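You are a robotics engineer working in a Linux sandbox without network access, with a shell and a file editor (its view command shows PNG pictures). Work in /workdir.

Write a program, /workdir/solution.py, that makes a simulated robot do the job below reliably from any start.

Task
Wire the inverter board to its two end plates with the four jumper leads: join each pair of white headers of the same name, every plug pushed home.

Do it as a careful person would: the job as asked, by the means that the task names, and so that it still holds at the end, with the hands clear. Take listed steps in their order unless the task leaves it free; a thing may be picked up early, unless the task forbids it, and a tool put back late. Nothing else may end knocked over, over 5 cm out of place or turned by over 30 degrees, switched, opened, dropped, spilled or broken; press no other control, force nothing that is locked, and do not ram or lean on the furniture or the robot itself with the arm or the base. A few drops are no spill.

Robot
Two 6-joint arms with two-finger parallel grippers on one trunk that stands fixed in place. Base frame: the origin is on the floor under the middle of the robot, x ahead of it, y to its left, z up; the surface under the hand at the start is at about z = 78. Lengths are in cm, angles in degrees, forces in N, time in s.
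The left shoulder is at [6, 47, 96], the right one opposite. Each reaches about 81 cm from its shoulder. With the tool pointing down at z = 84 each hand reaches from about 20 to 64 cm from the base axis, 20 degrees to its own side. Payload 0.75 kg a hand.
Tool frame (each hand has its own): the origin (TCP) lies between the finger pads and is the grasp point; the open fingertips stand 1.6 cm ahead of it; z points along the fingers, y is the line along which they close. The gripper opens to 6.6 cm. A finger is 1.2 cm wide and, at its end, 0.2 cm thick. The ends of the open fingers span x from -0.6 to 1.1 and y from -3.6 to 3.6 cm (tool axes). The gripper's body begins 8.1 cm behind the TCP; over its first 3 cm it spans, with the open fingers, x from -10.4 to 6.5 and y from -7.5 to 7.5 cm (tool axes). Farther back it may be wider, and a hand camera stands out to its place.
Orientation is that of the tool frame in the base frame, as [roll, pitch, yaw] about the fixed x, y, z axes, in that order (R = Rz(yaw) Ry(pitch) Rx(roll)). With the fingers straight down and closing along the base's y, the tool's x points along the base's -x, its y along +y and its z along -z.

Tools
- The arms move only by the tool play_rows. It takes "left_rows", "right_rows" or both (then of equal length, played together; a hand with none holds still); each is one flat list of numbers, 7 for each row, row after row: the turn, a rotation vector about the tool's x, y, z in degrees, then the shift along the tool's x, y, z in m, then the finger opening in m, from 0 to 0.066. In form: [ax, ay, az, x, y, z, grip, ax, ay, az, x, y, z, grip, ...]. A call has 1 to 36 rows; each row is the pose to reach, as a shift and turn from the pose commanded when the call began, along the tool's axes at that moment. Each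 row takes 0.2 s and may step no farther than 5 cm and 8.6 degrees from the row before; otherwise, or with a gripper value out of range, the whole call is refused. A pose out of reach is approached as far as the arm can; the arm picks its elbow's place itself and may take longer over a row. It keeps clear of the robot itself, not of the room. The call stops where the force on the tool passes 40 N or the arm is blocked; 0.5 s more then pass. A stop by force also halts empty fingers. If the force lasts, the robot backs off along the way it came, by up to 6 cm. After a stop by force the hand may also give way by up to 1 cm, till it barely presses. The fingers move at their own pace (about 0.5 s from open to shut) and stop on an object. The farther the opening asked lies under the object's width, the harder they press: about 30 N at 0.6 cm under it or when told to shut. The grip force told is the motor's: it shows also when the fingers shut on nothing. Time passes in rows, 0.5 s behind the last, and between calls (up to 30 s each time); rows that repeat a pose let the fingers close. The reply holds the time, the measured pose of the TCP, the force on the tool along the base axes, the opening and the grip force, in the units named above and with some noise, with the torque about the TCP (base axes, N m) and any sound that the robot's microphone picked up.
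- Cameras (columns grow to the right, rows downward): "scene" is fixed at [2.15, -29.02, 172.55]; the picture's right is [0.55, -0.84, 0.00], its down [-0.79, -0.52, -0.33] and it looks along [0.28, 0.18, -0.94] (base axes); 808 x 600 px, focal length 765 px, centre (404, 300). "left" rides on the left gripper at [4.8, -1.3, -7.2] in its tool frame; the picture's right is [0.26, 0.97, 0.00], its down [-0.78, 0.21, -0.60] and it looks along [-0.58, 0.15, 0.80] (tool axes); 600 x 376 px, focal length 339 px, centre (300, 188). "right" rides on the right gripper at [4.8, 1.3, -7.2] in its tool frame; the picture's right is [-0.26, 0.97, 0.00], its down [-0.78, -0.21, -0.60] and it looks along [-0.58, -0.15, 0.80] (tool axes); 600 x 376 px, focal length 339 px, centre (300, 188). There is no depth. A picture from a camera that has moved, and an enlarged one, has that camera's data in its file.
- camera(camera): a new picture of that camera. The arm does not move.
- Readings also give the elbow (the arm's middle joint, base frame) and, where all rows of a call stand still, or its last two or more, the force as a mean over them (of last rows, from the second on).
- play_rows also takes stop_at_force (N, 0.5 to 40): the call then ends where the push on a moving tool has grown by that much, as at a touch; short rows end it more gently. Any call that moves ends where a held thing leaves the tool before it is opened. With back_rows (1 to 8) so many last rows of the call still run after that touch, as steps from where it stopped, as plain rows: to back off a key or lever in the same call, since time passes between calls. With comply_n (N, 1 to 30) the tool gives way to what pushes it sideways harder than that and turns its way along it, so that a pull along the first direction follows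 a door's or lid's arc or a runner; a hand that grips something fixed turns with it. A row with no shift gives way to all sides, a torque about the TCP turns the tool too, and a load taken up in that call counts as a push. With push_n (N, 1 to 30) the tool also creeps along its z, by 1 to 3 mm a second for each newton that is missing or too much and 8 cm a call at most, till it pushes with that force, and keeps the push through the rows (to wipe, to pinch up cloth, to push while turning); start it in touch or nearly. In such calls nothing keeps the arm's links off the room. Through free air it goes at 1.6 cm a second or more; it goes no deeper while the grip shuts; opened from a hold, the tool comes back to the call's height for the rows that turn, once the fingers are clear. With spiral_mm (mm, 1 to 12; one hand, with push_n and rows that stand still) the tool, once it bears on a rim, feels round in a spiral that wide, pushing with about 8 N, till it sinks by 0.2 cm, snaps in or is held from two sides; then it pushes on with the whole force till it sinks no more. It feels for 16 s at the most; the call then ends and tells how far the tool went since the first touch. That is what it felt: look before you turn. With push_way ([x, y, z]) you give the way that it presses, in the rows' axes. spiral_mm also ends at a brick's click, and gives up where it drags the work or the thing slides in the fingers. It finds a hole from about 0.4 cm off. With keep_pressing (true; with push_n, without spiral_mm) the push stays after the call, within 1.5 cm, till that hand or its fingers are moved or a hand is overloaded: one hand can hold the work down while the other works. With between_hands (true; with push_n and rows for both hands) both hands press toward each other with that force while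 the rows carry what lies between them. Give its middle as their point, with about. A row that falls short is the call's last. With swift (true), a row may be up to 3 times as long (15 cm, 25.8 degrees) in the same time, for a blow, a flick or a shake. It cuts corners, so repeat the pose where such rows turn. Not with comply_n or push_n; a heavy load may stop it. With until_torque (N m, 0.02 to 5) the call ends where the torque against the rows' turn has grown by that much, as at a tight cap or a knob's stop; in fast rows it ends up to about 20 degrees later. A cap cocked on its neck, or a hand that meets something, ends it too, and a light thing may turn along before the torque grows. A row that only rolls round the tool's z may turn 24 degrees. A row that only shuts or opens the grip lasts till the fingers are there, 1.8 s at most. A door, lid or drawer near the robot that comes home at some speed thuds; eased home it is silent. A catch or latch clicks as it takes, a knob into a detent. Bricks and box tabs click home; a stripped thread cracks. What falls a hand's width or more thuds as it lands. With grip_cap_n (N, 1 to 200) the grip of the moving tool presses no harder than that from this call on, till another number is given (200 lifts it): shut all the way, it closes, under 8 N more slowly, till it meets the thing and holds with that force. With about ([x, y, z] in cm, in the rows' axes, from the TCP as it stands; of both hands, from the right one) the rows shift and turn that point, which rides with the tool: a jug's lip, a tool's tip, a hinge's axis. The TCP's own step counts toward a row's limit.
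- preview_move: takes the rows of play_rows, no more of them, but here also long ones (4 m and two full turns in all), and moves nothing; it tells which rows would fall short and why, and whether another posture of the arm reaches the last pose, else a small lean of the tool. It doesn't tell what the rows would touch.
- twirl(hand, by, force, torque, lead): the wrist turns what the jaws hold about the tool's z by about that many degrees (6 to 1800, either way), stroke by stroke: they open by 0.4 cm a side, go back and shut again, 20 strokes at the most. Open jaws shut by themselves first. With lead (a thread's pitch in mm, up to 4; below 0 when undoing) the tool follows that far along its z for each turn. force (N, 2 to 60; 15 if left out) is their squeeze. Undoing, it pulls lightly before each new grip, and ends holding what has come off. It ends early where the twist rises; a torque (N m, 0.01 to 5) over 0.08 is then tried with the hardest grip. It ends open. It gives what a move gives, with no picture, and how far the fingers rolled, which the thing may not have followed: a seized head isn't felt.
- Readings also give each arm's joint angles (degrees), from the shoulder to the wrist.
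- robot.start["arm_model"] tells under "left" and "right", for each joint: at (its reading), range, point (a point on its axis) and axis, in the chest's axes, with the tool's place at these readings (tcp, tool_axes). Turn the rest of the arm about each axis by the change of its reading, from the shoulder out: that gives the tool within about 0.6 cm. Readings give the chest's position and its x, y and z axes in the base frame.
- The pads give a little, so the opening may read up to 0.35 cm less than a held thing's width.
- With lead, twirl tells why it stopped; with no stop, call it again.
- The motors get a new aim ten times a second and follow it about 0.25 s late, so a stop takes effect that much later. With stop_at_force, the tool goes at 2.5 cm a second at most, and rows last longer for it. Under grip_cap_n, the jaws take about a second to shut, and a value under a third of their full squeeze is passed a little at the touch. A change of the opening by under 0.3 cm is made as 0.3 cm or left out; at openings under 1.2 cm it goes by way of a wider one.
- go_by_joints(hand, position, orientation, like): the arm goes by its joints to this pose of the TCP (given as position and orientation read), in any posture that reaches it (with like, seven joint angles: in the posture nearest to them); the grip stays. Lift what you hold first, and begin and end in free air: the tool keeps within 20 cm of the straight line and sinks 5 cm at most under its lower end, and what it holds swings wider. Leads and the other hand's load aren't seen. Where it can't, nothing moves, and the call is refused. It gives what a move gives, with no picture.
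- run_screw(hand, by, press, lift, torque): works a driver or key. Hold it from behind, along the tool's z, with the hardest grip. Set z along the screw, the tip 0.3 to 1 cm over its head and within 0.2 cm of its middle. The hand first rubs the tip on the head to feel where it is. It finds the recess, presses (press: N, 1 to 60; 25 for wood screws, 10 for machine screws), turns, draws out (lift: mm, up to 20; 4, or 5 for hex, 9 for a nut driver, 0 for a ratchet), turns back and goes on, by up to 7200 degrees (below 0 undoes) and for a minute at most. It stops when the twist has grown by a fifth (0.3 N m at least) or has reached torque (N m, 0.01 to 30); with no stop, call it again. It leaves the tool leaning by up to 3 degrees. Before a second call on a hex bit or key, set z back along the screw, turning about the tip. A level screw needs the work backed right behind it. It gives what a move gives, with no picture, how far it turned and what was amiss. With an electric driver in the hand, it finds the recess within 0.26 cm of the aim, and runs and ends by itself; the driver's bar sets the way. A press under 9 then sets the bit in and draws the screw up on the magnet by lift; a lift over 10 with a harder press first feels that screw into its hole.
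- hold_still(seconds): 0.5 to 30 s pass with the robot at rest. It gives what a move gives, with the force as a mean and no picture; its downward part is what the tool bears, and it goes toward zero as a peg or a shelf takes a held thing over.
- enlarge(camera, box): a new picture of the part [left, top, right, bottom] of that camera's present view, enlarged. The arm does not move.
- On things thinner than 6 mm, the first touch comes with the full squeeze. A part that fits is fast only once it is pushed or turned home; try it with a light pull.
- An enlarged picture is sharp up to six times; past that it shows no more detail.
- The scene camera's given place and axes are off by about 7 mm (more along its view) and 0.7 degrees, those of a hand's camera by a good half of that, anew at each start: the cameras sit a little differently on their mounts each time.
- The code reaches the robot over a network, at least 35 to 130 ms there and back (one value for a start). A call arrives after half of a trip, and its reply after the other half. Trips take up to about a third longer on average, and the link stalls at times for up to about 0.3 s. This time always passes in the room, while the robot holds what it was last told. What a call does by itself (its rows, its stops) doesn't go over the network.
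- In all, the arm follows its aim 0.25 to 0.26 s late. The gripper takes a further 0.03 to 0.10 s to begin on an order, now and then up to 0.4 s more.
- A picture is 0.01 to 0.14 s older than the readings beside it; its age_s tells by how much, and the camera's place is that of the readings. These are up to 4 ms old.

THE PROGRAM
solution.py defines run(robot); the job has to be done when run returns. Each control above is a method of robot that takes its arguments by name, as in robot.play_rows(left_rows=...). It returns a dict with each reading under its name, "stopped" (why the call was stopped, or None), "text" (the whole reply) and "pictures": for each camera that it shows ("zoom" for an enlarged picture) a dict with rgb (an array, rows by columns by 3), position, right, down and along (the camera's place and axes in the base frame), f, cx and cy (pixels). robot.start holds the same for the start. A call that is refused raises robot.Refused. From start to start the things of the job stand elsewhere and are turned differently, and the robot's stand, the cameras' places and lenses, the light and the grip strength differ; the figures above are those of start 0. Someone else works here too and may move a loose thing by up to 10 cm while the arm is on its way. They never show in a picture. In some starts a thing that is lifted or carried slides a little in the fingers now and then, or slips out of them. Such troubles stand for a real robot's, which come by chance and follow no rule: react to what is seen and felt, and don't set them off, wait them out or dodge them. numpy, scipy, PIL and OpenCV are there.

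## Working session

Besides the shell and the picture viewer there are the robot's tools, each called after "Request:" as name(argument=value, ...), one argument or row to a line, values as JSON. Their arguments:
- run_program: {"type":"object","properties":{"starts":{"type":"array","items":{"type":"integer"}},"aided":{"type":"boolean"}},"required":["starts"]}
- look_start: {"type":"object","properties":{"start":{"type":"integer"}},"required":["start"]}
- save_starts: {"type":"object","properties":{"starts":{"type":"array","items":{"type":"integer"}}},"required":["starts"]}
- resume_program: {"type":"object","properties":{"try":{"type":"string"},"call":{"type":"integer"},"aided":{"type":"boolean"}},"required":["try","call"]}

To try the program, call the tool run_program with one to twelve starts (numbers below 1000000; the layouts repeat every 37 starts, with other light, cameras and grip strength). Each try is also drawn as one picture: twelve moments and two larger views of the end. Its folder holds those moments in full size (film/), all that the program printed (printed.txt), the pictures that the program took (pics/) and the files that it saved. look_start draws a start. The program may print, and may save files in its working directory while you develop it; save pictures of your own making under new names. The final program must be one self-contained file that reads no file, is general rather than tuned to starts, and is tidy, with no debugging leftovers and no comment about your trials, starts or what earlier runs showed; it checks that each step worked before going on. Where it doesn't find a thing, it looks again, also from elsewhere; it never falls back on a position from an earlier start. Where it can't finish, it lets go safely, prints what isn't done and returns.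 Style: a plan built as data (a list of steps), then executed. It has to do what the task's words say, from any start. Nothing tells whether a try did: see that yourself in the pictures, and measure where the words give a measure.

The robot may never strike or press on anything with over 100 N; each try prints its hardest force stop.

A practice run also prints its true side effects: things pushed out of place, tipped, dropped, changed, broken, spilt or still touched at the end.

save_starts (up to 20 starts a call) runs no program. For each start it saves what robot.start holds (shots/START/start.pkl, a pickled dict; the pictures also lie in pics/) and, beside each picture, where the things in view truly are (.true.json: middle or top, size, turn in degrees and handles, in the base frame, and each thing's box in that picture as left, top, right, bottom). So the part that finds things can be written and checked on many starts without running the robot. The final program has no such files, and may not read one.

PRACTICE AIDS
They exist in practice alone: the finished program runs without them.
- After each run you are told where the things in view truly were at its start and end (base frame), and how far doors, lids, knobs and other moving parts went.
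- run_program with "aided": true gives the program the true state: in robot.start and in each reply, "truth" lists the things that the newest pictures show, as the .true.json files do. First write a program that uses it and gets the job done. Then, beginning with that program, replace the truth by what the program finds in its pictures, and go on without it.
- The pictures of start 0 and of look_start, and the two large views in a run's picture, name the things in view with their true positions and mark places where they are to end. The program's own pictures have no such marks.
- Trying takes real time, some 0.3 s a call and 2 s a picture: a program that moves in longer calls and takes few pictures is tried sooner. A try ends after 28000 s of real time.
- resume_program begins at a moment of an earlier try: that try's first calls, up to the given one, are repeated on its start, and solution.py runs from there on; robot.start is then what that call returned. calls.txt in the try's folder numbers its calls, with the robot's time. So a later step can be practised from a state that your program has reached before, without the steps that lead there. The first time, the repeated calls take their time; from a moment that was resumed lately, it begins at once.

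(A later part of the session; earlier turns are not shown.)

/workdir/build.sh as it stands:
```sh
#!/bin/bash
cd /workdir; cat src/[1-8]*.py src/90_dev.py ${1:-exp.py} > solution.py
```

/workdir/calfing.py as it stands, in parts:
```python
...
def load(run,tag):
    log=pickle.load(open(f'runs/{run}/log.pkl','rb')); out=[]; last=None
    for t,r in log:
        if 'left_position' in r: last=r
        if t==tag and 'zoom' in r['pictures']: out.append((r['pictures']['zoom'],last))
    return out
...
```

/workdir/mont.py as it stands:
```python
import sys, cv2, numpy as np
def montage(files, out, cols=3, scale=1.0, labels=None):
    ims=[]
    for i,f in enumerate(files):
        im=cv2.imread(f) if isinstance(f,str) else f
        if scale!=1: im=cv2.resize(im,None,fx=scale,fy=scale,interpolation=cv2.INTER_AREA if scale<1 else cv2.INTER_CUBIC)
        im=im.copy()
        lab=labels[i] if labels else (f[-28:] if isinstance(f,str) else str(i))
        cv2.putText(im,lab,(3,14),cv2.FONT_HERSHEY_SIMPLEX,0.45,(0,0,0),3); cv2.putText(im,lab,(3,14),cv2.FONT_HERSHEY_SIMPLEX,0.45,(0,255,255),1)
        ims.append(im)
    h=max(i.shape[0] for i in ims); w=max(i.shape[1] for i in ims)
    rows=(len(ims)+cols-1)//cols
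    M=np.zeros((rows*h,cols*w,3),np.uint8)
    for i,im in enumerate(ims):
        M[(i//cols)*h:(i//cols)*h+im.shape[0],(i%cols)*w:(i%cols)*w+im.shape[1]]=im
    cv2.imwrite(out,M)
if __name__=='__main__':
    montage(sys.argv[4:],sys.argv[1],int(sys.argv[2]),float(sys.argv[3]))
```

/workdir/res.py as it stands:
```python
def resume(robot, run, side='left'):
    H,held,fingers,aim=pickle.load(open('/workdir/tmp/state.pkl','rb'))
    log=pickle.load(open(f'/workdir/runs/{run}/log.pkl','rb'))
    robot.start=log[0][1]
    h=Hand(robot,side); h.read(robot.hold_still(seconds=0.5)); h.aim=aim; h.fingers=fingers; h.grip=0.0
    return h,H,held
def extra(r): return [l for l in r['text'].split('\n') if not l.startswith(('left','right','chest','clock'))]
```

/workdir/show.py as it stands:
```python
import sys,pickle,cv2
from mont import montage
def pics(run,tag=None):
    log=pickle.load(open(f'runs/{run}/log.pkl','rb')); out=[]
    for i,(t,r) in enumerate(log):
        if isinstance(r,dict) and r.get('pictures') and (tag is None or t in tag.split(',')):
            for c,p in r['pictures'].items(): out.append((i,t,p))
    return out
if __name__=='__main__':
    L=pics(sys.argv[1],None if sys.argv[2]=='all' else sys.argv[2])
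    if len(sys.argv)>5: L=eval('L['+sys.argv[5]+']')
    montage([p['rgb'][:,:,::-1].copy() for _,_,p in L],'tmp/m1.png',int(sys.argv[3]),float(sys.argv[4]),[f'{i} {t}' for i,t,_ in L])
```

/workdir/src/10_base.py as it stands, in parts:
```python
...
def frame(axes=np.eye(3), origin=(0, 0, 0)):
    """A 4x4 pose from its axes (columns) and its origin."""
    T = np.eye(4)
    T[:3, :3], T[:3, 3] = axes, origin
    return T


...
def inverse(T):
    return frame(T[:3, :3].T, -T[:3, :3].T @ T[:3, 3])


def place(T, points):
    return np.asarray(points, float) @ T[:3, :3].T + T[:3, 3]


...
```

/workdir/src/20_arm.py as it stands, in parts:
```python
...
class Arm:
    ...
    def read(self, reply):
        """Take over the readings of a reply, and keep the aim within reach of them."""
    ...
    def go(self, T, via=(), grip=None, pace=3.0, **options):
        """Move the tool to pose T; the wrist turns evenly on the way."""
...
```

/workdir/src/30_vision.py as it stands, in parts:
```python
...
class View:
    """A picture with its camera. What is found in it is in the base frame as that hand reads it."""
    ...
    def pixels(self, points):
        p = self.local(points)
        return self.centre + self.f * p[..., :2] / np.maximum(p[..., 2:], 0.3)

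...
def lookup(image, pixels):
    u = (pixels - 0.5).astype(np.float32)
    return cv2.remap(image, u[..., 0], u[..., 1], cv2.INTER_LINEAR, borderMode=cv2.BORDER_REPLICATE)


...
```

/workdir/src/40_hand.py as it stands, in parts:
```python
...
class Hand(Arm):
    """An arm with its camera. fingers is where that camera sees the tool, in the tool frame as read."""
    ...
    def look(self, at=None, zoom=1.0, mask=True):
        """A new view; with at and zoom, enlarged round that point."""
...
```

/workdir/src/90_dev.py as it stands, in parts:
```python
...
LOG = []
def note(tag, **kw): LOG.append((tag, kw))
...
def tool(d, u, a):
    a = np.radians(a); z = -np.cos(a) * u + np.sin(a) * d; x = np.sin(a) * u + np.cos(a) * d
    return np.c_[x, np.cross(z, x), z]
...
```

Request:
resume_program(
  try="012_start0",
  call=18,
  aided=true,
)

```text
start 0: the program ran to its end; ended at 42 s after 22 calls; force stops 0; side effects: jumper a is still touched; picture: runs/017_start0/film.png
truly, at the start (base frame, cm): jumper lead middle [28.3, 3.2, 78.2]; white jumper plug middle [27.5, 13.7, 78.4], turned -176.0 degrees; white jumper plug middle [29.1, -7.2, 78.4], turned 4.0 degrees; jumper lead middle [31.2, -34.7, 78.2]; white jumper plug middle [28.7, -24.5, 78.4], turned -167.0 degrees; white jumper plug middle [33.6, -44.9, 78.4], turned 13.0 degrees; jumper lead middle [30.4, -0.9, 78.2]; white jumper plug middle [29.8, 9.6, 78.4], turned -177.0 degrees; white jumper plug middle [31.0, -11.4, 78.4], turned 3.0 degrees; jumper lead middle [32.4, -29.9, 78.2]; white jumper plug middle [30.0, -19.7, 78.4], turned -167.0 degrees; white jumper plug middle [34.8, -40.1, 78.4], turned 13.0 degrees; wiring chart middle [53.1, -3.5, 84.2], turned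 -90.0 degrees; fan plate of the leaning inverter of the left stac middle [61.4, 1.1, 79.8], turned -90.0 degrees; ink pad middle [59.0, 13.8, 78.8], turned -90.0 degrees; fan rotor of the leaning inverter of the left stac middle [62.7, 1.1, 80.4], turned to 0.0 degrees (shut 0.0, open 360.0)
truly, at the end (base frame, cm): jumper lead middle [28.3, 3.2, 78.2]; white jumper plug middle [27.5, 13.7, 78.4], turned -176.0 degrees; white jumper plug middle [29.1, -7.2, 78.4], turned 4.0 degrees; jumper lead middle [31.2, -34.7, 78.2]; white jumper plug middle [28.7, -24.5, 78.4], turned -167.0 degrees; white jumper plug middle [33.6, -44.9, 78.4], turned 13.0 degrees; jumper lead middle [38.8, -1.7, 85.5]; white jumper plug middle [38.8, 4.3, 83.5], turned -90.0 degrees; white jumper plug middle [37.1, -9.2, 79.8], turned -74.0 degrees; jumper lead middle [32.4, -29.9, 78.2]; white jumper plug middle [30.0, -19.7, 78.4], turned -167.0 degrees; white jumper plug middle [34.8, -40.1, 78.4], turned 13.0 degrees; wiring chart middle [53.1, -3.5, 84.2], turned -90.0 degrees; ink pad middle [59.0, 13.8, 78.8], turned -90.0 degrees; fan plate of the leaning inverter of the left stac middle [61.4, 1.1, 79.8], turned -90.0 degrees; fan rotor of the leaning inverter of the left stac middle [62.7, 1.1, 80.4], turned to 0.0 degrees (shut 0.0, open 360.0)
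truly, parts that move: fan rotor of the leaning inverter of the left stac turns from 0 (shut) to 360 (open) degrees: 0 at the start, 0 to 0 on the way, 0 at the end
begin [([29.9, 9.8, 82.1], -177.0, 91), ([30.9, -10.8, 78.5], 3.0, 81)] [82.1]
[ 64.03  58.92  46.84 -13.99 112.4  -21.36] [[-175. -104.    2. -175. -105. -175.]
 [ 175.   70.  178.  175.  126.  175.]]
hang [([33.6, 5.0, 96.6], -90.0, 24), ([35.0, -5.6, 87.4], -70.0, 12)] [100.2]
hang [([33.6, 5.0, 96.7], -90.0, 24), ([35.8, -6.2, 87.5], -66.0, 17)] [100.2]
hang10 [([33.7, 5.0, 96.8], -90.0, 9), ([36.0, -5.6, 88.6], -61.0, 18)] [100.9]
down 11 [([33.7, 4.9, 93.0], -90.0, 9), ([36.5, -6.0, 85.0], -58.0, 21)] [97.1]
down 9 [([33.7, 4.9, 91.0], -90.0, 8), ([36.5, -5.6, 82.6], -58.0, 19)] [95.0]
down 7 [([33.7, 4.9, 88.9], -90.0, 9), ([36.4, -5.5, 80.4], -58.0, 19)] [92.9]
down 5 [([33.8, 4.7, 87.0], -90.0, 8), ([36.7, -6.4, 79.9], -59.0, 17)] [91.2]
near [([36.9, 4.7, 85.4], -90.0, 1), ([37.1, -7.7, 79.9], -65.0, 30)] [89.9]
hover [([38.7, 4.5, 83.5], -90.0, 2), ([37.1, -9.0, 79.8], -73.0, 40)] [88.1]
later [([38.8, 4.3, 83.5], -90.0, 2), ([37.1, -9.2, 79.8], -74.0, 41)] [88.1]
```

```bash
cd /workdir; python3 show.py 017_start0 v 4 0.5
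```

```text
(no output)
```

View /workdir/tmp/m1.png

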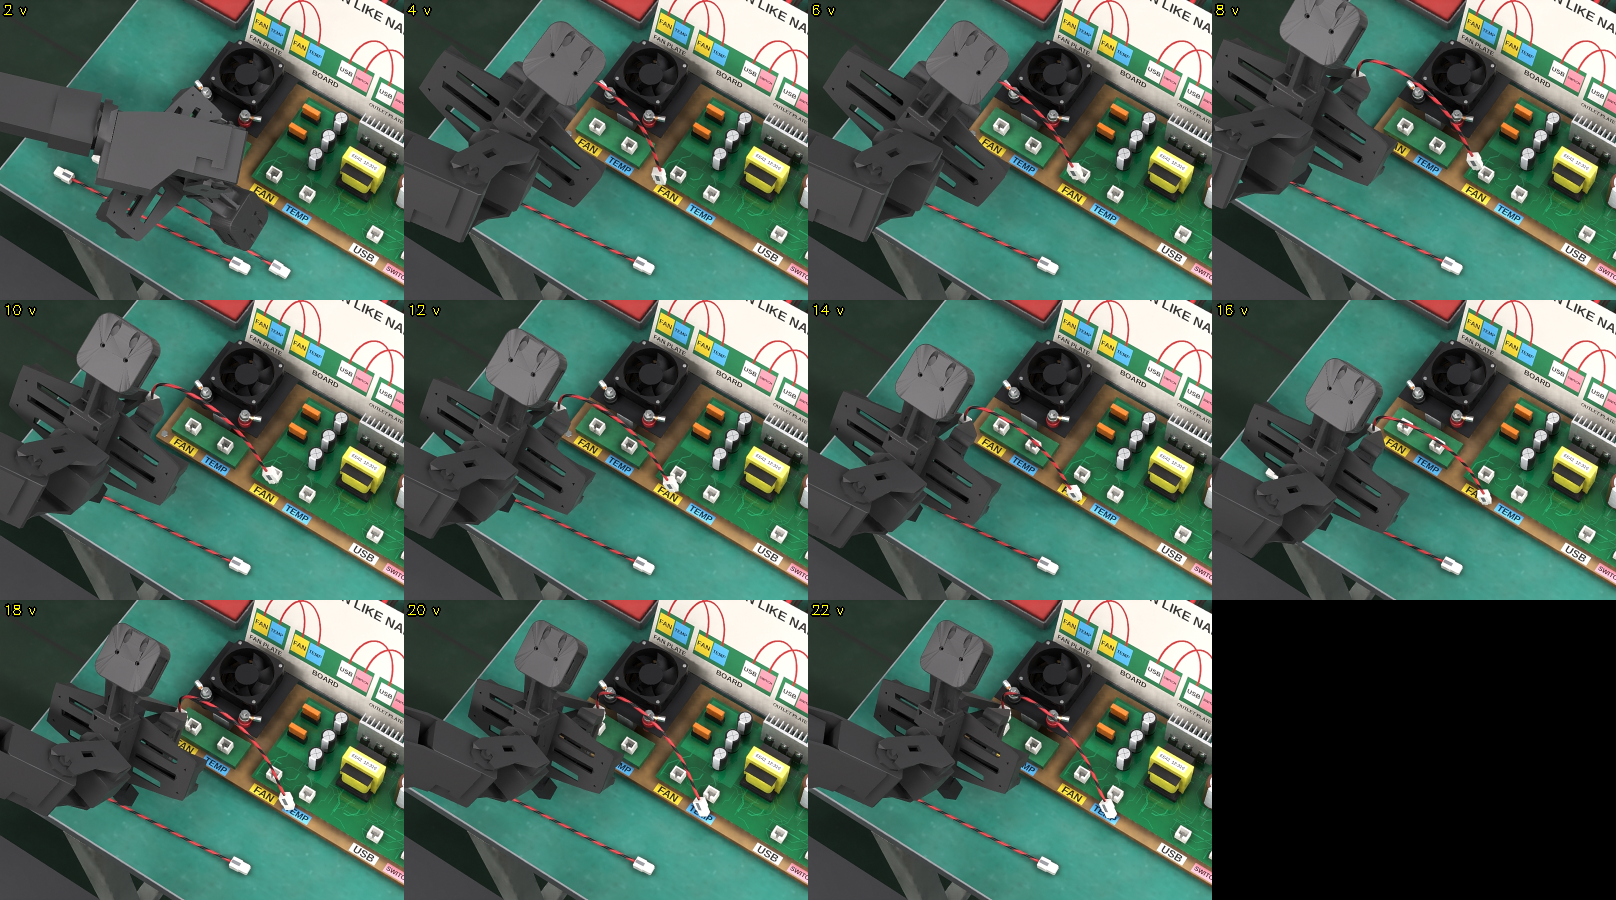

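```bash
cd /workdir; cat > plotlay.py <<'E'
import json,glob,numpy as np,cv2
from mont import montage
def truth(s):
    out=[]
    for f in sorted(glob.glob(f'shots/{s}/pics/*.true.json')):
        d=json.load(open(f)); d=d if isinstance(d,list) else d.get('things',d)
        for t in d:
            if not any(t['name']==o['name'] and t.get('centre')==o.get('centre') for o in out): out.append(t)
    return out
if __name__=='__main__':
    ims=[]
    for s in range(37):
        T=truth(s); ch=[t for t in T if t['name']=='wiring chart']
        if not ch: continue
        hx,cy=ch[0]['centre'][0]-14.3,ch[0]['centre'][1]-10
        im=np.full((130,400,3),60,np.uint8); k=5
        P=lambda p:(int(200-(p[1]-cy)*k),int(25-(p[0]-hx)*k))
        cv2.rectangle(im,P([hx+4,cy+21]),P([hx-2.9,cy-21]),(40,80,120),-1)
        for y in (18,14,8,4,-4,-8,-14,-18): cv2.circle(im,P([hx,cy+y]),3,(255,255,255),-1)
        cv2.line(im,P([hx+5,0]),P([hx-21,0]),(90,90,90),1)
        for t in T:
            if t['name']=='white jumper plug':
                a=np.radians(t['yaw']-90); d=np.array([np.cos(a),np.sin(a)]); c=np.array(t['centre'][:2])
                col=(255,255,255) if abs(t['tilt']-90)<3 and t['centre'][2]<78.5 else (0,255,255)
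                cv2.line(im,P(c-d),P(c+d),col,4); cv2.line(im,P(c-d),P(c-6*d),(0,0,255),1)
            if t['name']=='jumper lead':
                c=np.array(t['corners']); cv2.circle(im,P(t['centre']),2,(0,0,255) if t['top_z']<78.6 else (255,0,255),-1)
                for q in c: cv2.circle(im,P(q),1,(0,160,255),-1)
        ims.append((im,f'{s} hx{hx:.0f} cy{cy:.0f}'))
    montage([i for i,_ in ims],'tmp/m1.png',4,1,[l for _,l in ims])
E
python3 plotlay.py
```

```text
(no output)
```

View /workdir/tmp/m1.png

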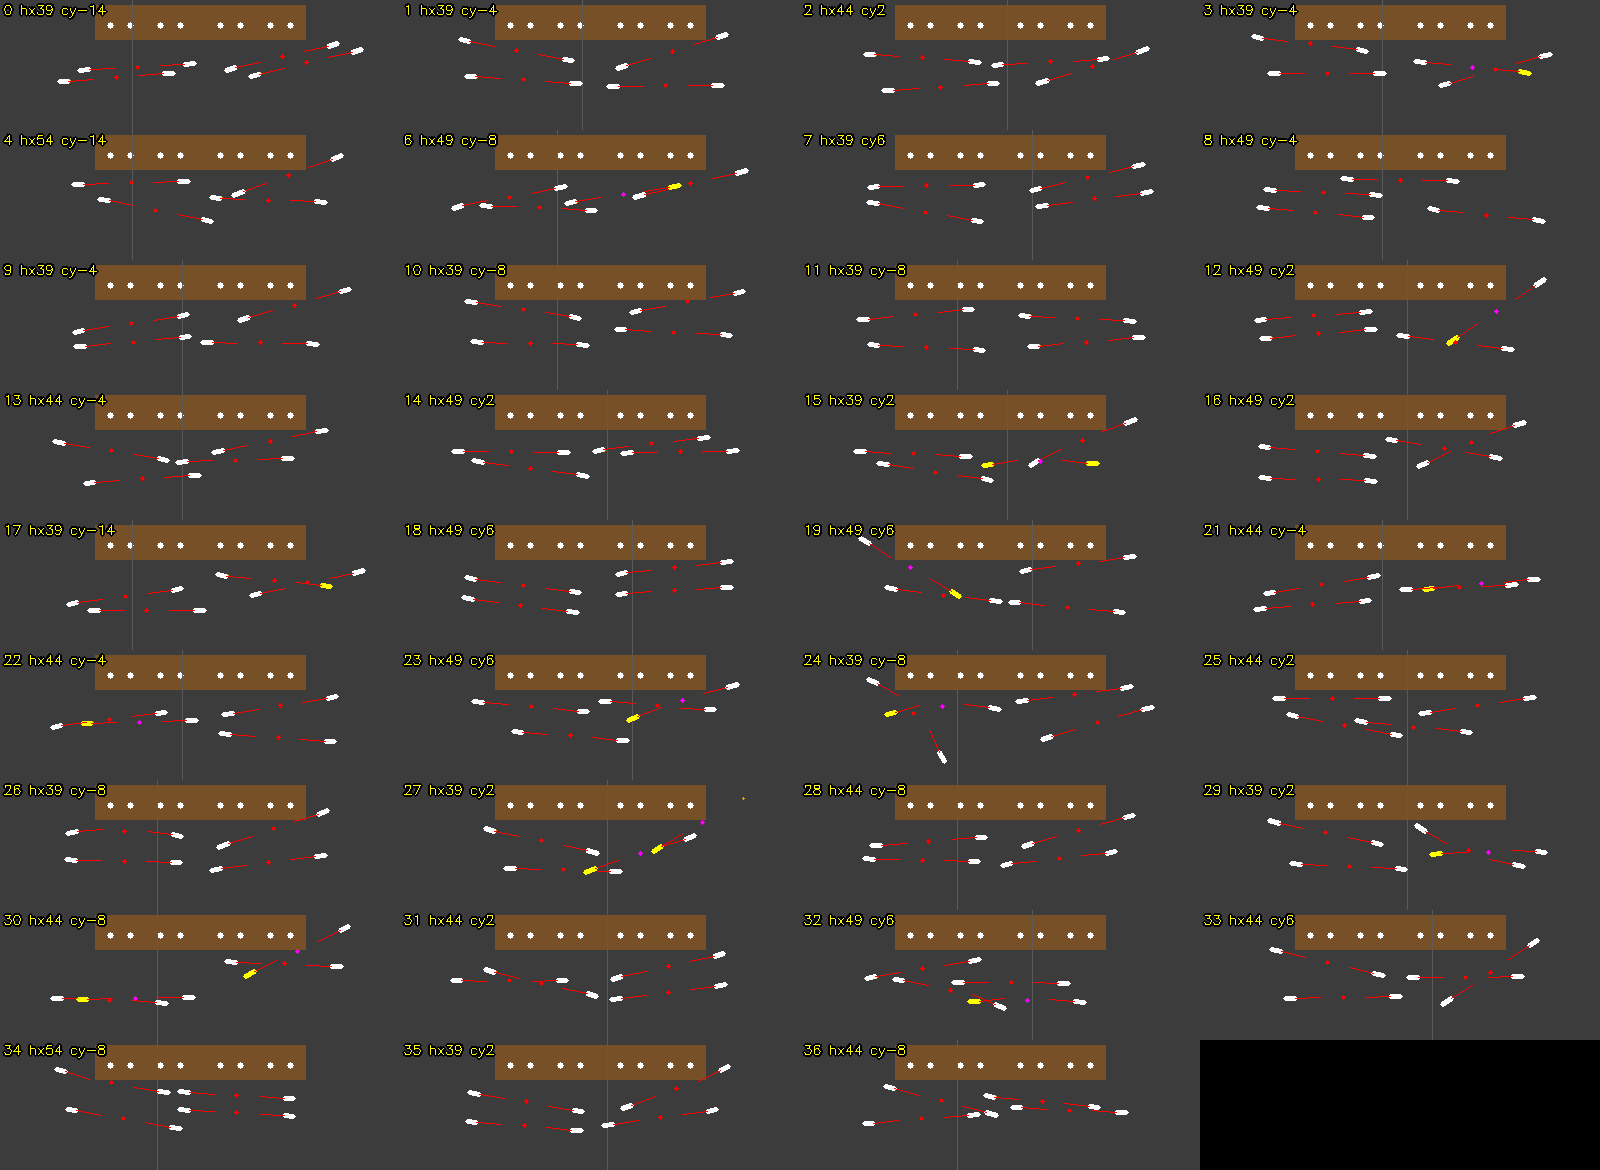

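```bash
cd /workdir; cat > e1.py <<'E'
def tiles(robot,side,n,truth):
    rows=[]
    for j in range(n):
        row=[]
        for i in range(n):
            r=robot._r.enlarge(camera=side,box=[600*i/n,376*j/n,600*(i+1)/n,376*(j+1)/n])
            p=r['pictures']['zoom']; row.append(p['rgb'])
            if i==j==0: first=dict(p)
            for t in r.get('truth',[]): truth[(t['name'],tuple(t.get('centre',())))]=t
        rows.append(np.hstack(row))
    first['rgb']=np.vstack(rows); return first
@dev
def run(robot):
    L,R=Hand(robot,'left'),Hand(robot,'right'); truth={}
    for t in robot.start['truth']: truth[(t['name'],tuple(t.get('centre',())))]=t
    def at(h,x,y): return frame(tool(-Y*h.sign,Z,10)@np.diag([-1,-1,1]),[x,y,104])
    for h,y in ((L,26),(R,-32)):
        h.go(at(h,41,y),via=[place(h.pose,h.TIP)*[1,1,0]+[0,0,104]])
    for h in (L,R):
        robot.tag='J1'+h.side[0]; h.look(); robot.tag=''
        note('J'+h.side[0],pictures={'z':tiles(robot,h.side,2,truth)},tool=h.pose,width=h.width)
    ch=[t for t in truth.values() if t['name']=='wiring chart'][0]['centre']; hx,cy=ch[0]-14.3,ch[1]-10
    for h in (L,R):
        for tag,dx in (('A',-15),('B',-8)):
            h.go(at(h,hx+dx,cy+27*h.sign))
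            note(tag+h.side[0],pictures={'z':tiles(robot,h.side,3,truth)},tool=h.pose,width=h.width)
    note('truth',truth=list(truth.values()),hx=hx,cy=cy)
E
cat proto.py res.py e1.py > exp.py; ./build.sh
```

```text
(no output)
```

Request:
run_program(
  starts=[21,16],
  aided=true,
)

```text
start 21: the program ran to its end; ended at 21 s after 52 calls; force stops 0; side effects: none; picture: runs/018_start21/film.png
truly, at the start (base frame, cm): jumper lead middle [31.8, 14.0, 78.2]; white jumper plug middle [31.0, 24.4, 78.4], turned -176.0 degrees; white jumper plug middle [32.6, 3.5, 78.4], turned 4.0 degrees; jumper lead middle [36.0, -19.7, 78.3]; white jumper plug middle [35.0, -9.3, 78.8], turned -173.0 degrees; white jumper plug middle [36.9, -30.2, 78.4], turned 5.0 degrees; jumper lead middle [35.9, 12.2, 78.2]; white jumper plug middle [34.2, 22.5, 78.4], turned -171.0 degrees; white jumper plug middle [37.5, 1.8, 78.4], turned 9.0 degrees; jumper lead middle [35.4, -15.3, 78.2]; white jumper plug middle [34.9, -4.8, 78.4], turned -177.0 degrees; white jumper plug middle [35.8, -25.8, 78.4], turned 3.0 degrees; wiring chart middle [58.1, 6.5, 84.2], turned -90.0 degrees; route card middle [58.8, -13.0, 78.1], turned -87.0 degrees; red rocker switch of the inverter in work middle [66.8, -28.3, 79.8], turned to -11.0 degrees (shut -11.0, open 11.0); ink pad middle [64.0, 23.8, 78.8], turned -90.0 degrees
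truly, at the end (base frame, cm): jumper lead middle [31.8, 14.0, 78.2]; white jumper plug middle [31.0, 24.4, 78.4], turned -176.0 degrees; white jumper plug middle [32.6, 3.5, 78.4], turned 4.0 degrees; jumper lead middle [36.0, -19.7, 78.3]; white jumper plug middle [35.0, -9.3, 78.8], turned -173.0 degrees; white jumper plug middle [36.9, -30.2, 78.4], turned 5.0 degrees; jumper lead middle [35.9, 12.2, 78.2]; white jumper plug middle [34.2, 22.5, 78.4], turned -171.0 degrees; white jumper plug middle [37.5, 1.8, 78.4], turned 9.0 degrees; jumper lead middle [35.4, -15.3, 78.2]; white jumper plug middle [34.9, -4.8, 78.4], turned -177.0 degrees; white jumper plug middle [35.8, -25.8, 78.4], turned 3.0 degrees; wiring chart middle [58.1, 6.5, 84.2], turned -90.0 degrees; ink pad middle [64.0, 23.8, 78.8], turned -90.0 degrees; terminal knob middle [62.8, 13.4, 79.1], turned -90.0 degrees; route card middle [58.8, -13.0, 78.1], turned -87.0 degrees
truly, parts that move: red rocker switch of the inverter in work turns from -11 (shut) to 11 (open) degrees: -11 at the start, -11 to -11 on the way, -11 at the end

start 16: the program ran to its end; ended at 19 s after 52 calls; force stops 0; side effects: none; picture: runs/018_start16/film.png
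truly, at the start (base frame, cm): jumper lead middle [35.9, 17.9, 78.2]; white jumper plug middle [36.2, 28.4, 78.4], turned 178.0 degrees; white jumper plug middle [35.6, 7.4, 78.4], turned -2.0 degrees; jumper lead middle [43.2, -12.7, 78.2]; white jumper plug middle [38.9, -3.1, 78.4], turned -155.0 degrees; white jumper plug middle [47.0, -22.4, 78.4], turned 18.0 degrees; jumper lead middle [41.5, 18.1, 78.2]; white jumper plug middle [42.4, 28.5, 78.4], turned 175.0 degrees; white jumper plug middle [40.6, 7.6, 78.4], turned -5.0 degrees; jumper lead middle [42.1, -7.3, 78.4]; white jumper plug middle [43.8, 3.1, 78.4], turned 172.0 degrees; white jumper plug middle [40.3, -17.6, 78.4], turned -10.0 degrees; wiring chart middle [63.1, 11.5, 84.2], turned -90.0 degrees; terminal knob middle [67.8, 18.4, 79.1], turned -90.0 degrees; ink pad middle [69.0, 28.8, 78.8], turned -90.0 degrees; fan plate of the leaning inverter of the left stac middle [71.4, 16.0, 79.8], turned -90.0 degrees
truly, at the end (base frame, cm): jumper lead middle [35.9, 17.9, 78.2]; white jumper plug middle [36.2, 28.4, 78.4], turned 178.0 degrees; white jumper plug middle [35.6, 7.4, 78.4], turned -2.0 degrees; jumper lead middle [43.2, -12.7, 78.2]; white jumper plug middle [38.9, -3.1, 78.4], turned -155.0 degrees; white jumper plug middle [47.0, -22.4, 78.4], turned 18.0 degrees; jumper lead middle [41.5, 18.1, 78.2]; white jumper plug middle [42.4, 28.5, 78.4], turned 175.0 degrees; white jumper plug middle [40.6, 7.6, 78.4], turned -5.0 degrees; jumper lead middle [42.1, -7.3, 78.4]; white jumper plug middle [43.8, 3.1, 78.4], turned 172.0 degrees; white jumper plug middle [40.3, -17.6, 78.4], turned -10.0 degrees; wiring chart middle [63.1, 11.5, 84.2], turned -90.0 degrees; ink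 pad middle [69.0, 28.8, 78.8], turned -90.0 degrees; terminal knob middle [67.8, 18.4, 79.1], turned -90.0 degrees; route card middle [63.8, -8.0, 78.1], turned -87.0 degrees
truly, parts that move: red rocker switch of the inverter in work turns from -11 (shut) to 11 (open) degrees: -11 at the start, -11 to -11 on the way, -11 at the end
```

```bash
cd /workdir; python3 - <<'E'
from show import *
import numpy as np
ims=[];lab=[]
for i,t,p in pics('018_start21','Jl,Jr,Al,Ar,Bl,Br'):
    ims.append(cv2.resize(p['rgb'][:,:,::-1],(750,470),interpolation=cv2.INTER_AREA)); lab.append(t); print(t,p['f'],p['cx'],p['cy'],p['rgb'].shape)
montage(ims,'tmp/m1.png',2,1,lab)
E
```

```text
Jl 678.4 600.0 376.0 (752, 1200, 3)
Jr 678.4 600.0 376.0 (752, 1200, 3)
Al 1017.6 900.0 564.0 (1128, 1800, 3)
Bl 1017.6 900.0 564.0 (1128, 1800, 3)
Ar 1017.6 900.0 564.0 (1128, 1800, 3)
Br 1017.6 900.0 564.0 (1128, 1800, 3)
```

View /workdir/tmp/m1.png

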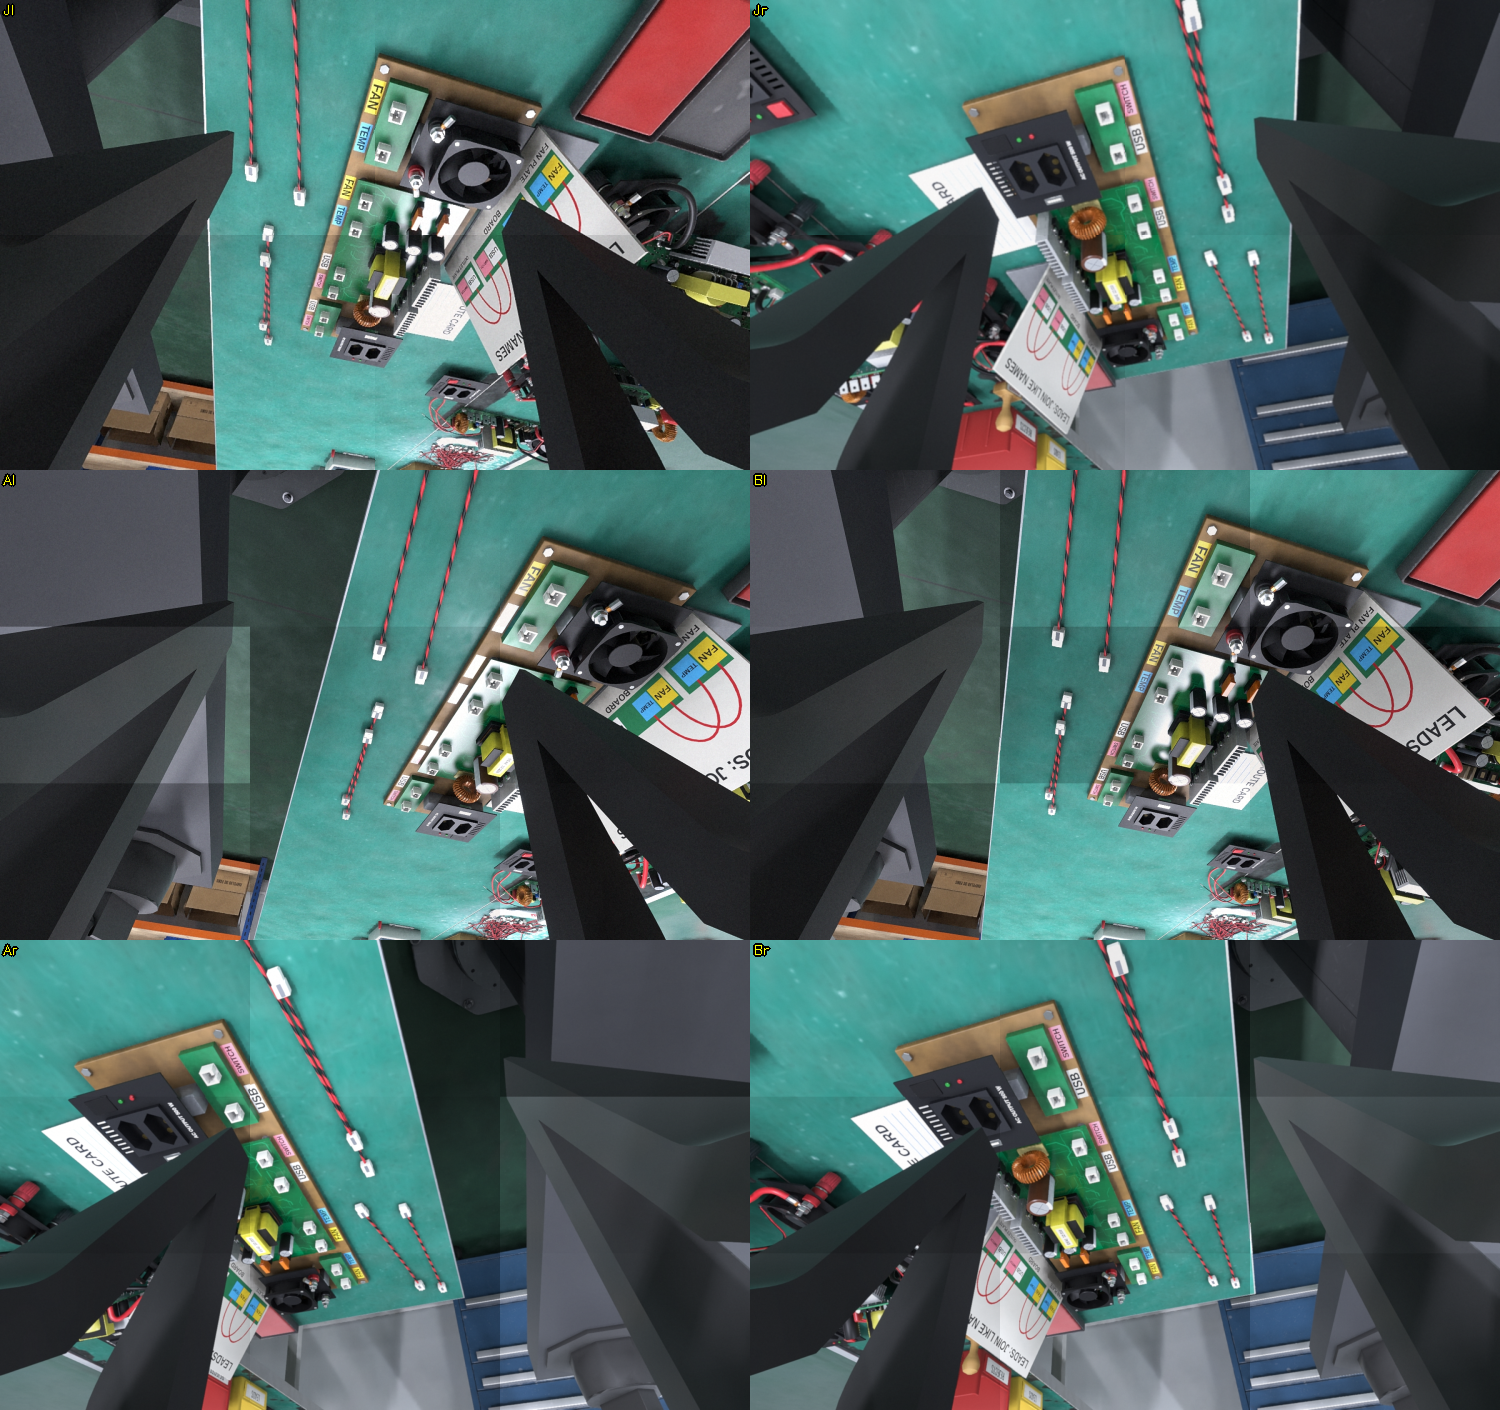

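```bash
cd /workdir; cat > lib.py <<'E'
import glob,pickle,sys
exec(''.join(open(f).read() for f in sorted(glob.glob('/workdir/src/[1-8]*.py'))+['/workdir/src/90_dev.py']))
from mont import montage
def load(run): return pickle.load(open(f'/workdir/runs/{run}/log.pkl','rb'))
def tagged(log,tag): return [r for t,r in log if t==tag]
def rectify(view,x0,x1,y0,y1,z=78.15,k=30):
    ys=np.arange(y1,y0,-1/k); xs=np.arange(x1,x0,-1/k)
    P=np.stack(np.broadcast_arrays(xs[:,None],ys[None,:],z),-1)
    return lookup(view.rgb,view.pixels(P))[:,:,::-1].clip(0,255).astype(np.uint8)
E
python3 - <<'E'
from lib import *
ims=[]
for run,box in (('018_start16',(37,47,-24,5)),('018_start21',(31,41,-31,-2))):
    log=load(run)
    for tag in ('Ar','Br'):
        ims.append(rectify(View(tagged(log,tag)[0]['pictures']['z']),*box,k=45)[60:-60])
montage(ims,'tmp/m1.png',1,1)
E
```

```text
(no output)
```

View /workdir/tmp/m1.png

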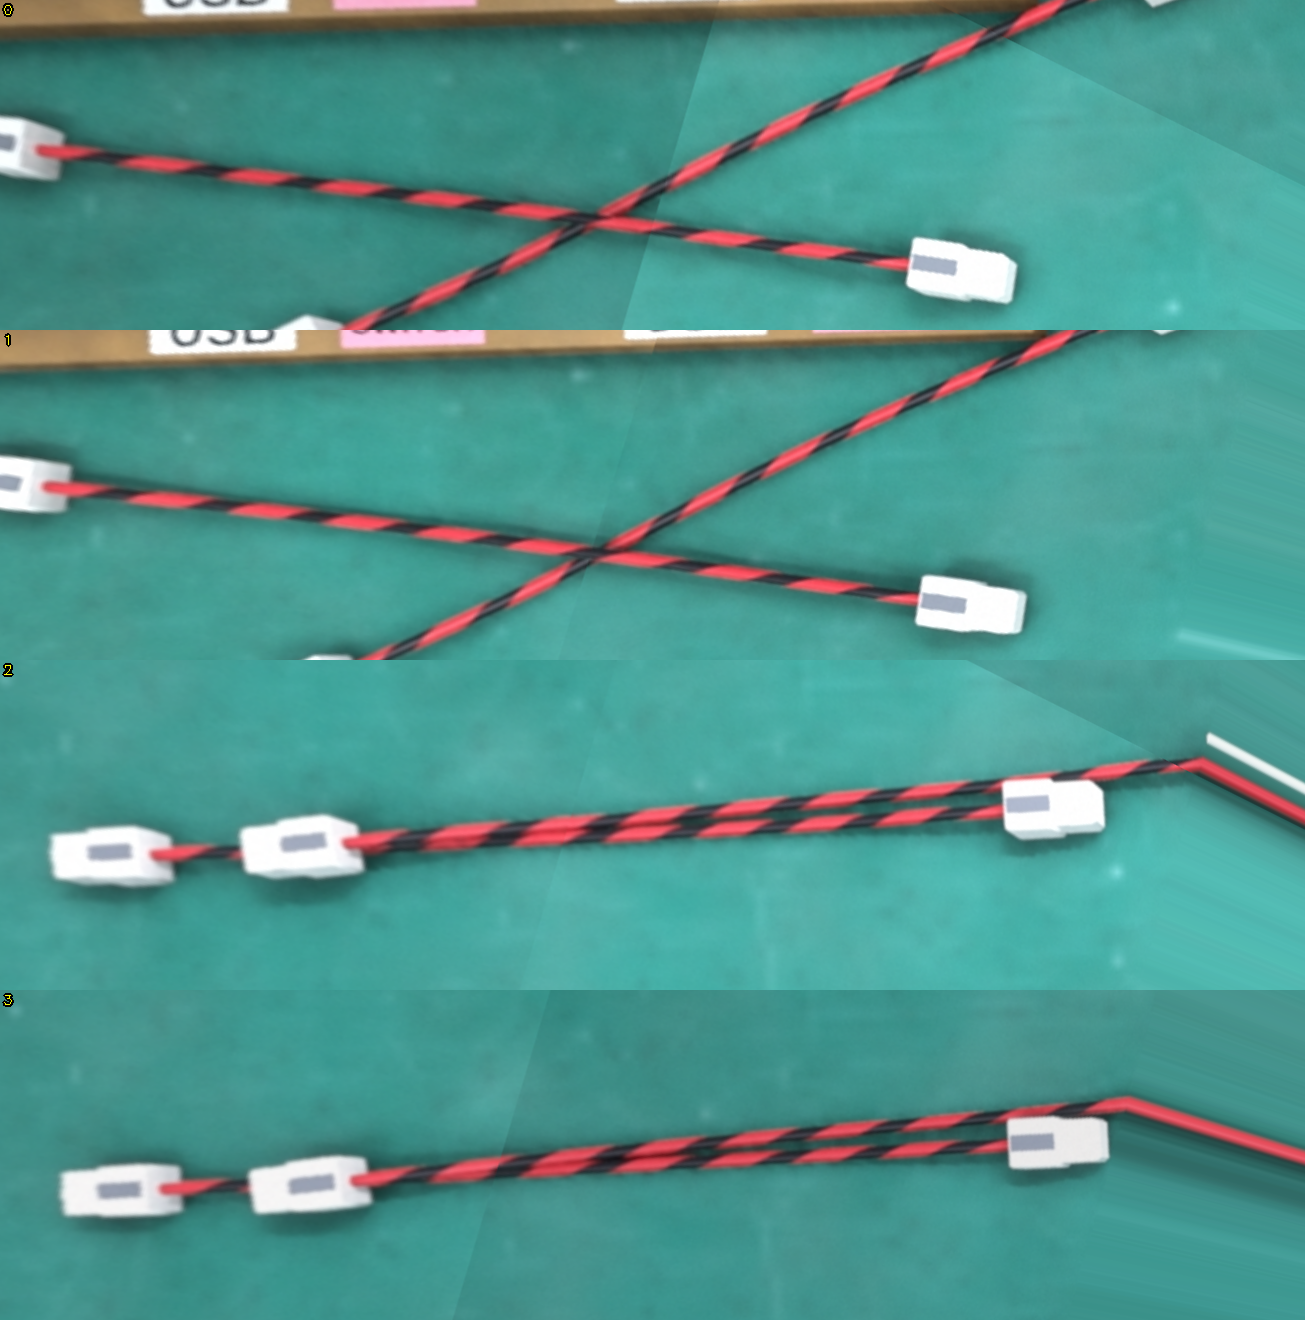

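```bash
cd /workdir; cat > e1.py <<'E'
@dev
def run(robot):
    L,R=Hand(robot,'left'),Hand(robot,'right')
    R.go(frame(tool(Y,Z,50),[36,-26,104]))
    for d,g in ((-X,2.2),(-Y,2.2),(Y,2.2)):
        L.go(frame(tool(d,Z,0),[38,8,98]),grip=g)
        v=R.look(place(L.pose,[0,0,-9]),1.7,mask=False)
        note('g',pictures=LOG[-1][1]['pictures'],tool=L.pose,width=L.width)
E
cat proto.py res.py e1.py > exp.py; ./build.sh
```

```text
(no output)
```

Request:
run_program(
  starts=[0],
)

```text
start 0: the program ran to its end; ended at 17 s after 7 calls; force stops 0; side effects: none; picture: runs/019_start0/film.png
truly, at the start (base frame, cm): jumper lead middle [28.3, 3.2, 78.2]; white jumper plug middle [27.5, 13.7, 78.4], turned -176.0 degrees; white jumper plug middle [29.1, -7.2, 78.4], turned 4.0 degrees; jumper lead middle [31.2, -34.7, 78.2]; white jumper plug middle [28.7, -24.5, 78.4], turned -167.0 degrees; white jumper plug middle [33.6, -44.9, 78.4], turned 13.0 degrees; jumper lead middle [30.4, -0.9, 78.2]; white jumper plug middle [29.8, 9.6, 78.4], turned -177.0 degrees; white jumper plug middle [31.0, -11.4, 78.4], turned 3.0 degrees; jumper lead middle [32.4, -29.9, 78.2]; white jumper plug middle [30.0, -19.7, 78.4], turned -167.0 degrees; white jumper plug middle [34.8, -40.1, 78.4], turned 13.0 degrees; wiring chart middle [53.1, -3.5, 84.2], turned -90.0 degrees; fan plate of the leaning inverter of the left stac middle [61.4, 1.1, 79.8], turned -90.0 degrees; ink pad middle [59.0, 13.8, 78.8], turned -90.0 degrees; fan rotor of the leaning inverter of the left stac middle [62.7, 1.1, 80.4], turned to 0.0 degrees (shut 0.0, open 360.0)
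truly, at the end (base frame, cm): jumper lead middle [28.3, 3.2, 78.2]; white jumper plug middle [27.5, 13.7, 78.4], turned -176.0 degrees; white jumper plug middle [29.1, -7.2, 78.4], turned 4.0 degrees; jumper lead middle [31.2, -34.7, 78.2]; white jumper plug middle [28.7, -24.5, 78.4], turned -167.0 degrees; white jumper plug middle [33.6, -44.9, 78.4], turned 13.0 degrees; jumper lead middle [30.4, -0.9, 78.2]; white jumper plug middle [29.8, 9.6, 78.4], turned -177.0 degrees; white jumper plug middle [31.0, -11.4, 78.4], turned 3.0 degrees; jumper lead middle [32.4, -29.9, 78.2]; white jumper plug middle [30.0, -19.7, 78.4], turned -167.0 degrees; white jumper plug middle [34.8, -40.1, 78.4], turned 13.0 degrees; wiring chart middle [53.1, -3.5, 84.2], turned -90.0 degrees; ink pad middle [59.0, 13.8, 78.8], turned -90.0 degrees; fan plate of the leaning inverter of the left stac middle [61.4, 1.1, 79.8], turned -90.0 degrees; fan rotor of the leaning inverter of the left stac middle [62.7, 1.1, 80.4], turned to 0.0 degrees (shut 0.0, open 360.0)
truly, parts that move: fan rotor of the leaning inverter of the left stac turns from 0 (shut) to 360 (open) degrees: 0 at the start, 0 to 0 on the way, 0 at the end
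```

```bash
cd /workdir; python3 - <<'E'
from lib import *
log=load('019_start0'); ims=[]
for n,r in enumerate(tagged(log,'g')):
    v=View(r['pictures']['zoom']); T=r['tool']; k=22
    a=np.arange(-13,13,1/k); z=np.arange(-24,4,1/k); ax=X if n==0 else Y
    P=a[None,:,None]*ax+z[:,None,None]*Z
    im=lookup(v.rgb,v.pixels(place(T,P)))[:,:,::-1]; im=(255*(im/255)**0.5).astype(np.uint8).copy()
    for g in range(-12,13,2): cv2.line(im,(int((g+13)*k),0),(int((g+13)*k),999),(0,255,255) if g==0 else (255,200,0),1); cv2.putText(im,str(g),(int((g+13)*k)+2,605),0,0.35,(0,0,255))
    for g in range(-22,4,2): cv2.line(im,(0,int((g+24)*k)),(999,int((g+24)*k)),(0,255,255) if g==0 else (255,200,0),1); cv2.putText(im,str(g),(2,int((g+24)*k)-2),0,0.35,(0,0,255))
    ims.append(im); print(place(inverse(T),v.eye))
montage(ims,'tmp/m1.png',3,1)
E
```

```text
[  1.01 -36.24 -14.66]
[ 36.28   0.99 -14.83]
[-36.21  -0.74 -14.8 ]
```

View /workdir/tmp/m1.png

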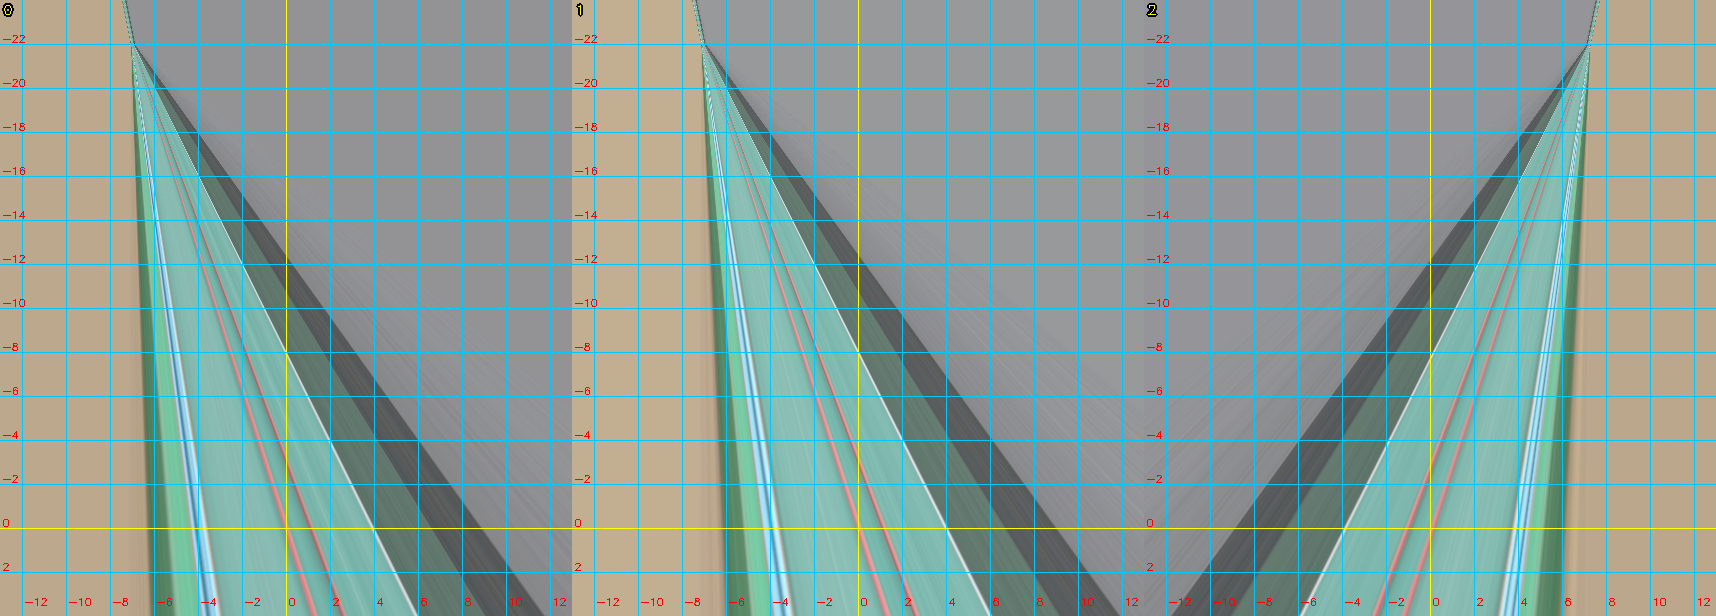

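```bash
cd /workdir; sed -i 's/tool(Y,Z,50),\[36,-26,104\]/tool(-Y,Z,-50),[36,-24,103]/' e1.py; cat proto.py res.py e1.py > exp.py; ./build.sh; cat > an3.py <<'E'
from lib import *
log=load(sys.argv[1]); ims=[]
for n,r in enumerate(tagged(log,'g')):
    v=View(r['pictures']['zoom']); T=r['tool']; k=22
    a=np.arange(-13,13,1/k); z=np.arange(-24,4,1/k); ax=X if n==0 else Y
    P=a[None,:,None]*ax+z[:,None,None]*Z
    im=lookup(v.rgb,v.pixels(place(T,P)))[:,:,::-1]; im=(255*(im/255)**0.5).astype(np.uint8).copy()
    for g in range(-12,13,2): cv2.line(im,(int((g+13)*k),0),(int((g+13)*k),999),(0,255,255) if g==0 else (255,200,0),1); cv2.putText(im,str(g),(int((g+13)*k)+2,605),0,0.35,(0,0,255))
    for g in range(-22,4,2): cv2.line(im,(0,int((g+24)*k)),(999,int((g+24)*k)),(0,255,255) if g==0 else (255,200,0),1); cv2.putText(im,str(g),(2,int((g+24)*k)-2),0,0.35,(0,0,255))
    ims.append(im); print(place(inverse(T),v.eye))
montage(ims,'tmp/m1.png',3,1)
E
```

```text
(no output)
```

Request:
run_program(
  starts=[0],
)

```text
start 0: the program ran to its end; ended at 17 s after 7 calls; force stops 0; side effects: none; picture: runs/020_start0/film.png
truly, at the start (base frame, cm): jumper lead middle [28.3, 3.2, 78.2]; white jumper plug middle [27.5, 13.7, 78.4], turned -176.0 degrees; white jumper plug middle [29.1, -7.2, 78.4], turned 4.0 degrees; jumper lead middle [31.2, -34.7, 78.2]; white jumper plug middle [28.7, -24.5, 78.4], turned -167.0 degrees; white jumper plug middle [33.6, -44.9, 78.4], turned 13.0 degrees; jumper lead middle [30.4, -0.9, 78.2]; white jumper plug middle [29.8, 9.6, 78.4], turned -177.0 degrees; white jumper plug middle [31.0, -11.4, 78.4], turned 3.0 degrees; jumper lead middle [32.4, -29.9, 78.2]; white jumper plug middle [30.0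, -19.7, 78.4], turned -167.0 degrees; white jumper plug middle [34.8, -40.1, 78.4], turned 13.0 degrees; wiring chart middle [53.1, -3.5, 84.2], turned -90.0 degrees; fan plate of the leaning inverter of the left stac middle [61.4, 1.1, 79.8], turned -90.0 degrees; ink pad middle [59.0, 13.8, 78.8], turned -90.0 degrees; fan rotor of the leaning inverter of the left stac middle [62.7, 1.1, 80.4], turned to 0.0 degrees (shut 0.0, open 360.0)
truly, at the end (base frame, cm): jumper lead middle [28.3, 3.2, 78.2]; white jumper plug middle [27.5, 13.7, 78.4], turned -176.0 degrees; white jumper plug middle [29.1, -7.2, 78.4], turned 4.0 degrees; jumper lead middle [31.2, -34.7, 78.2]; white jumper plug middle [28.7, -24.5, 78.4], turned -167.0 degrees; white jumper plug middle [33.6, -44.9, 78.4], turned 13.0 degrees; jumper lead middle [30.4, -0.9, 78.2]; white jumper plug middle [29.8, 9.6, 78.4], turned -177.0 degrees; white jumper plug middle [31.0, -11.4, 78.4], turned 3.0 degrees; jumper lead middle [32.4, -29.9, 78.2]; white jumper plug middle [30.0, -19.7, 78.4], turned -167.0 degrees; white jumper plug middle [34.8, -40.1, 78.4], turned 13.0 degrees; wiring chart middle [53.1, -3.5, 84.2], turned -90.0 degrees; ink pad middle [59.0, 13.8, 78.8], turned -90.0 degrees; fan plate of the leaning inverter of the left stac middle [61.4, 1.1, 79.8], turned -90.0 degrees; route card middle [53.8, -23.0, 78.1], turned -87.0 degrees
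truly, parts that move: fan rotor of the leaning inverter of the left stac turns from 0 (shut) to 360 (open) degrees: 0 at the start, 0 to 0 on the way, 0 at the end
```

```bash
cd /workdir; python3 an3.py 020_start0
```

```text
[  3.61 -40.59  -6.08]
[40.66  3.45 -6.33]
[-40.65  -3.38  -6.5 ]
```

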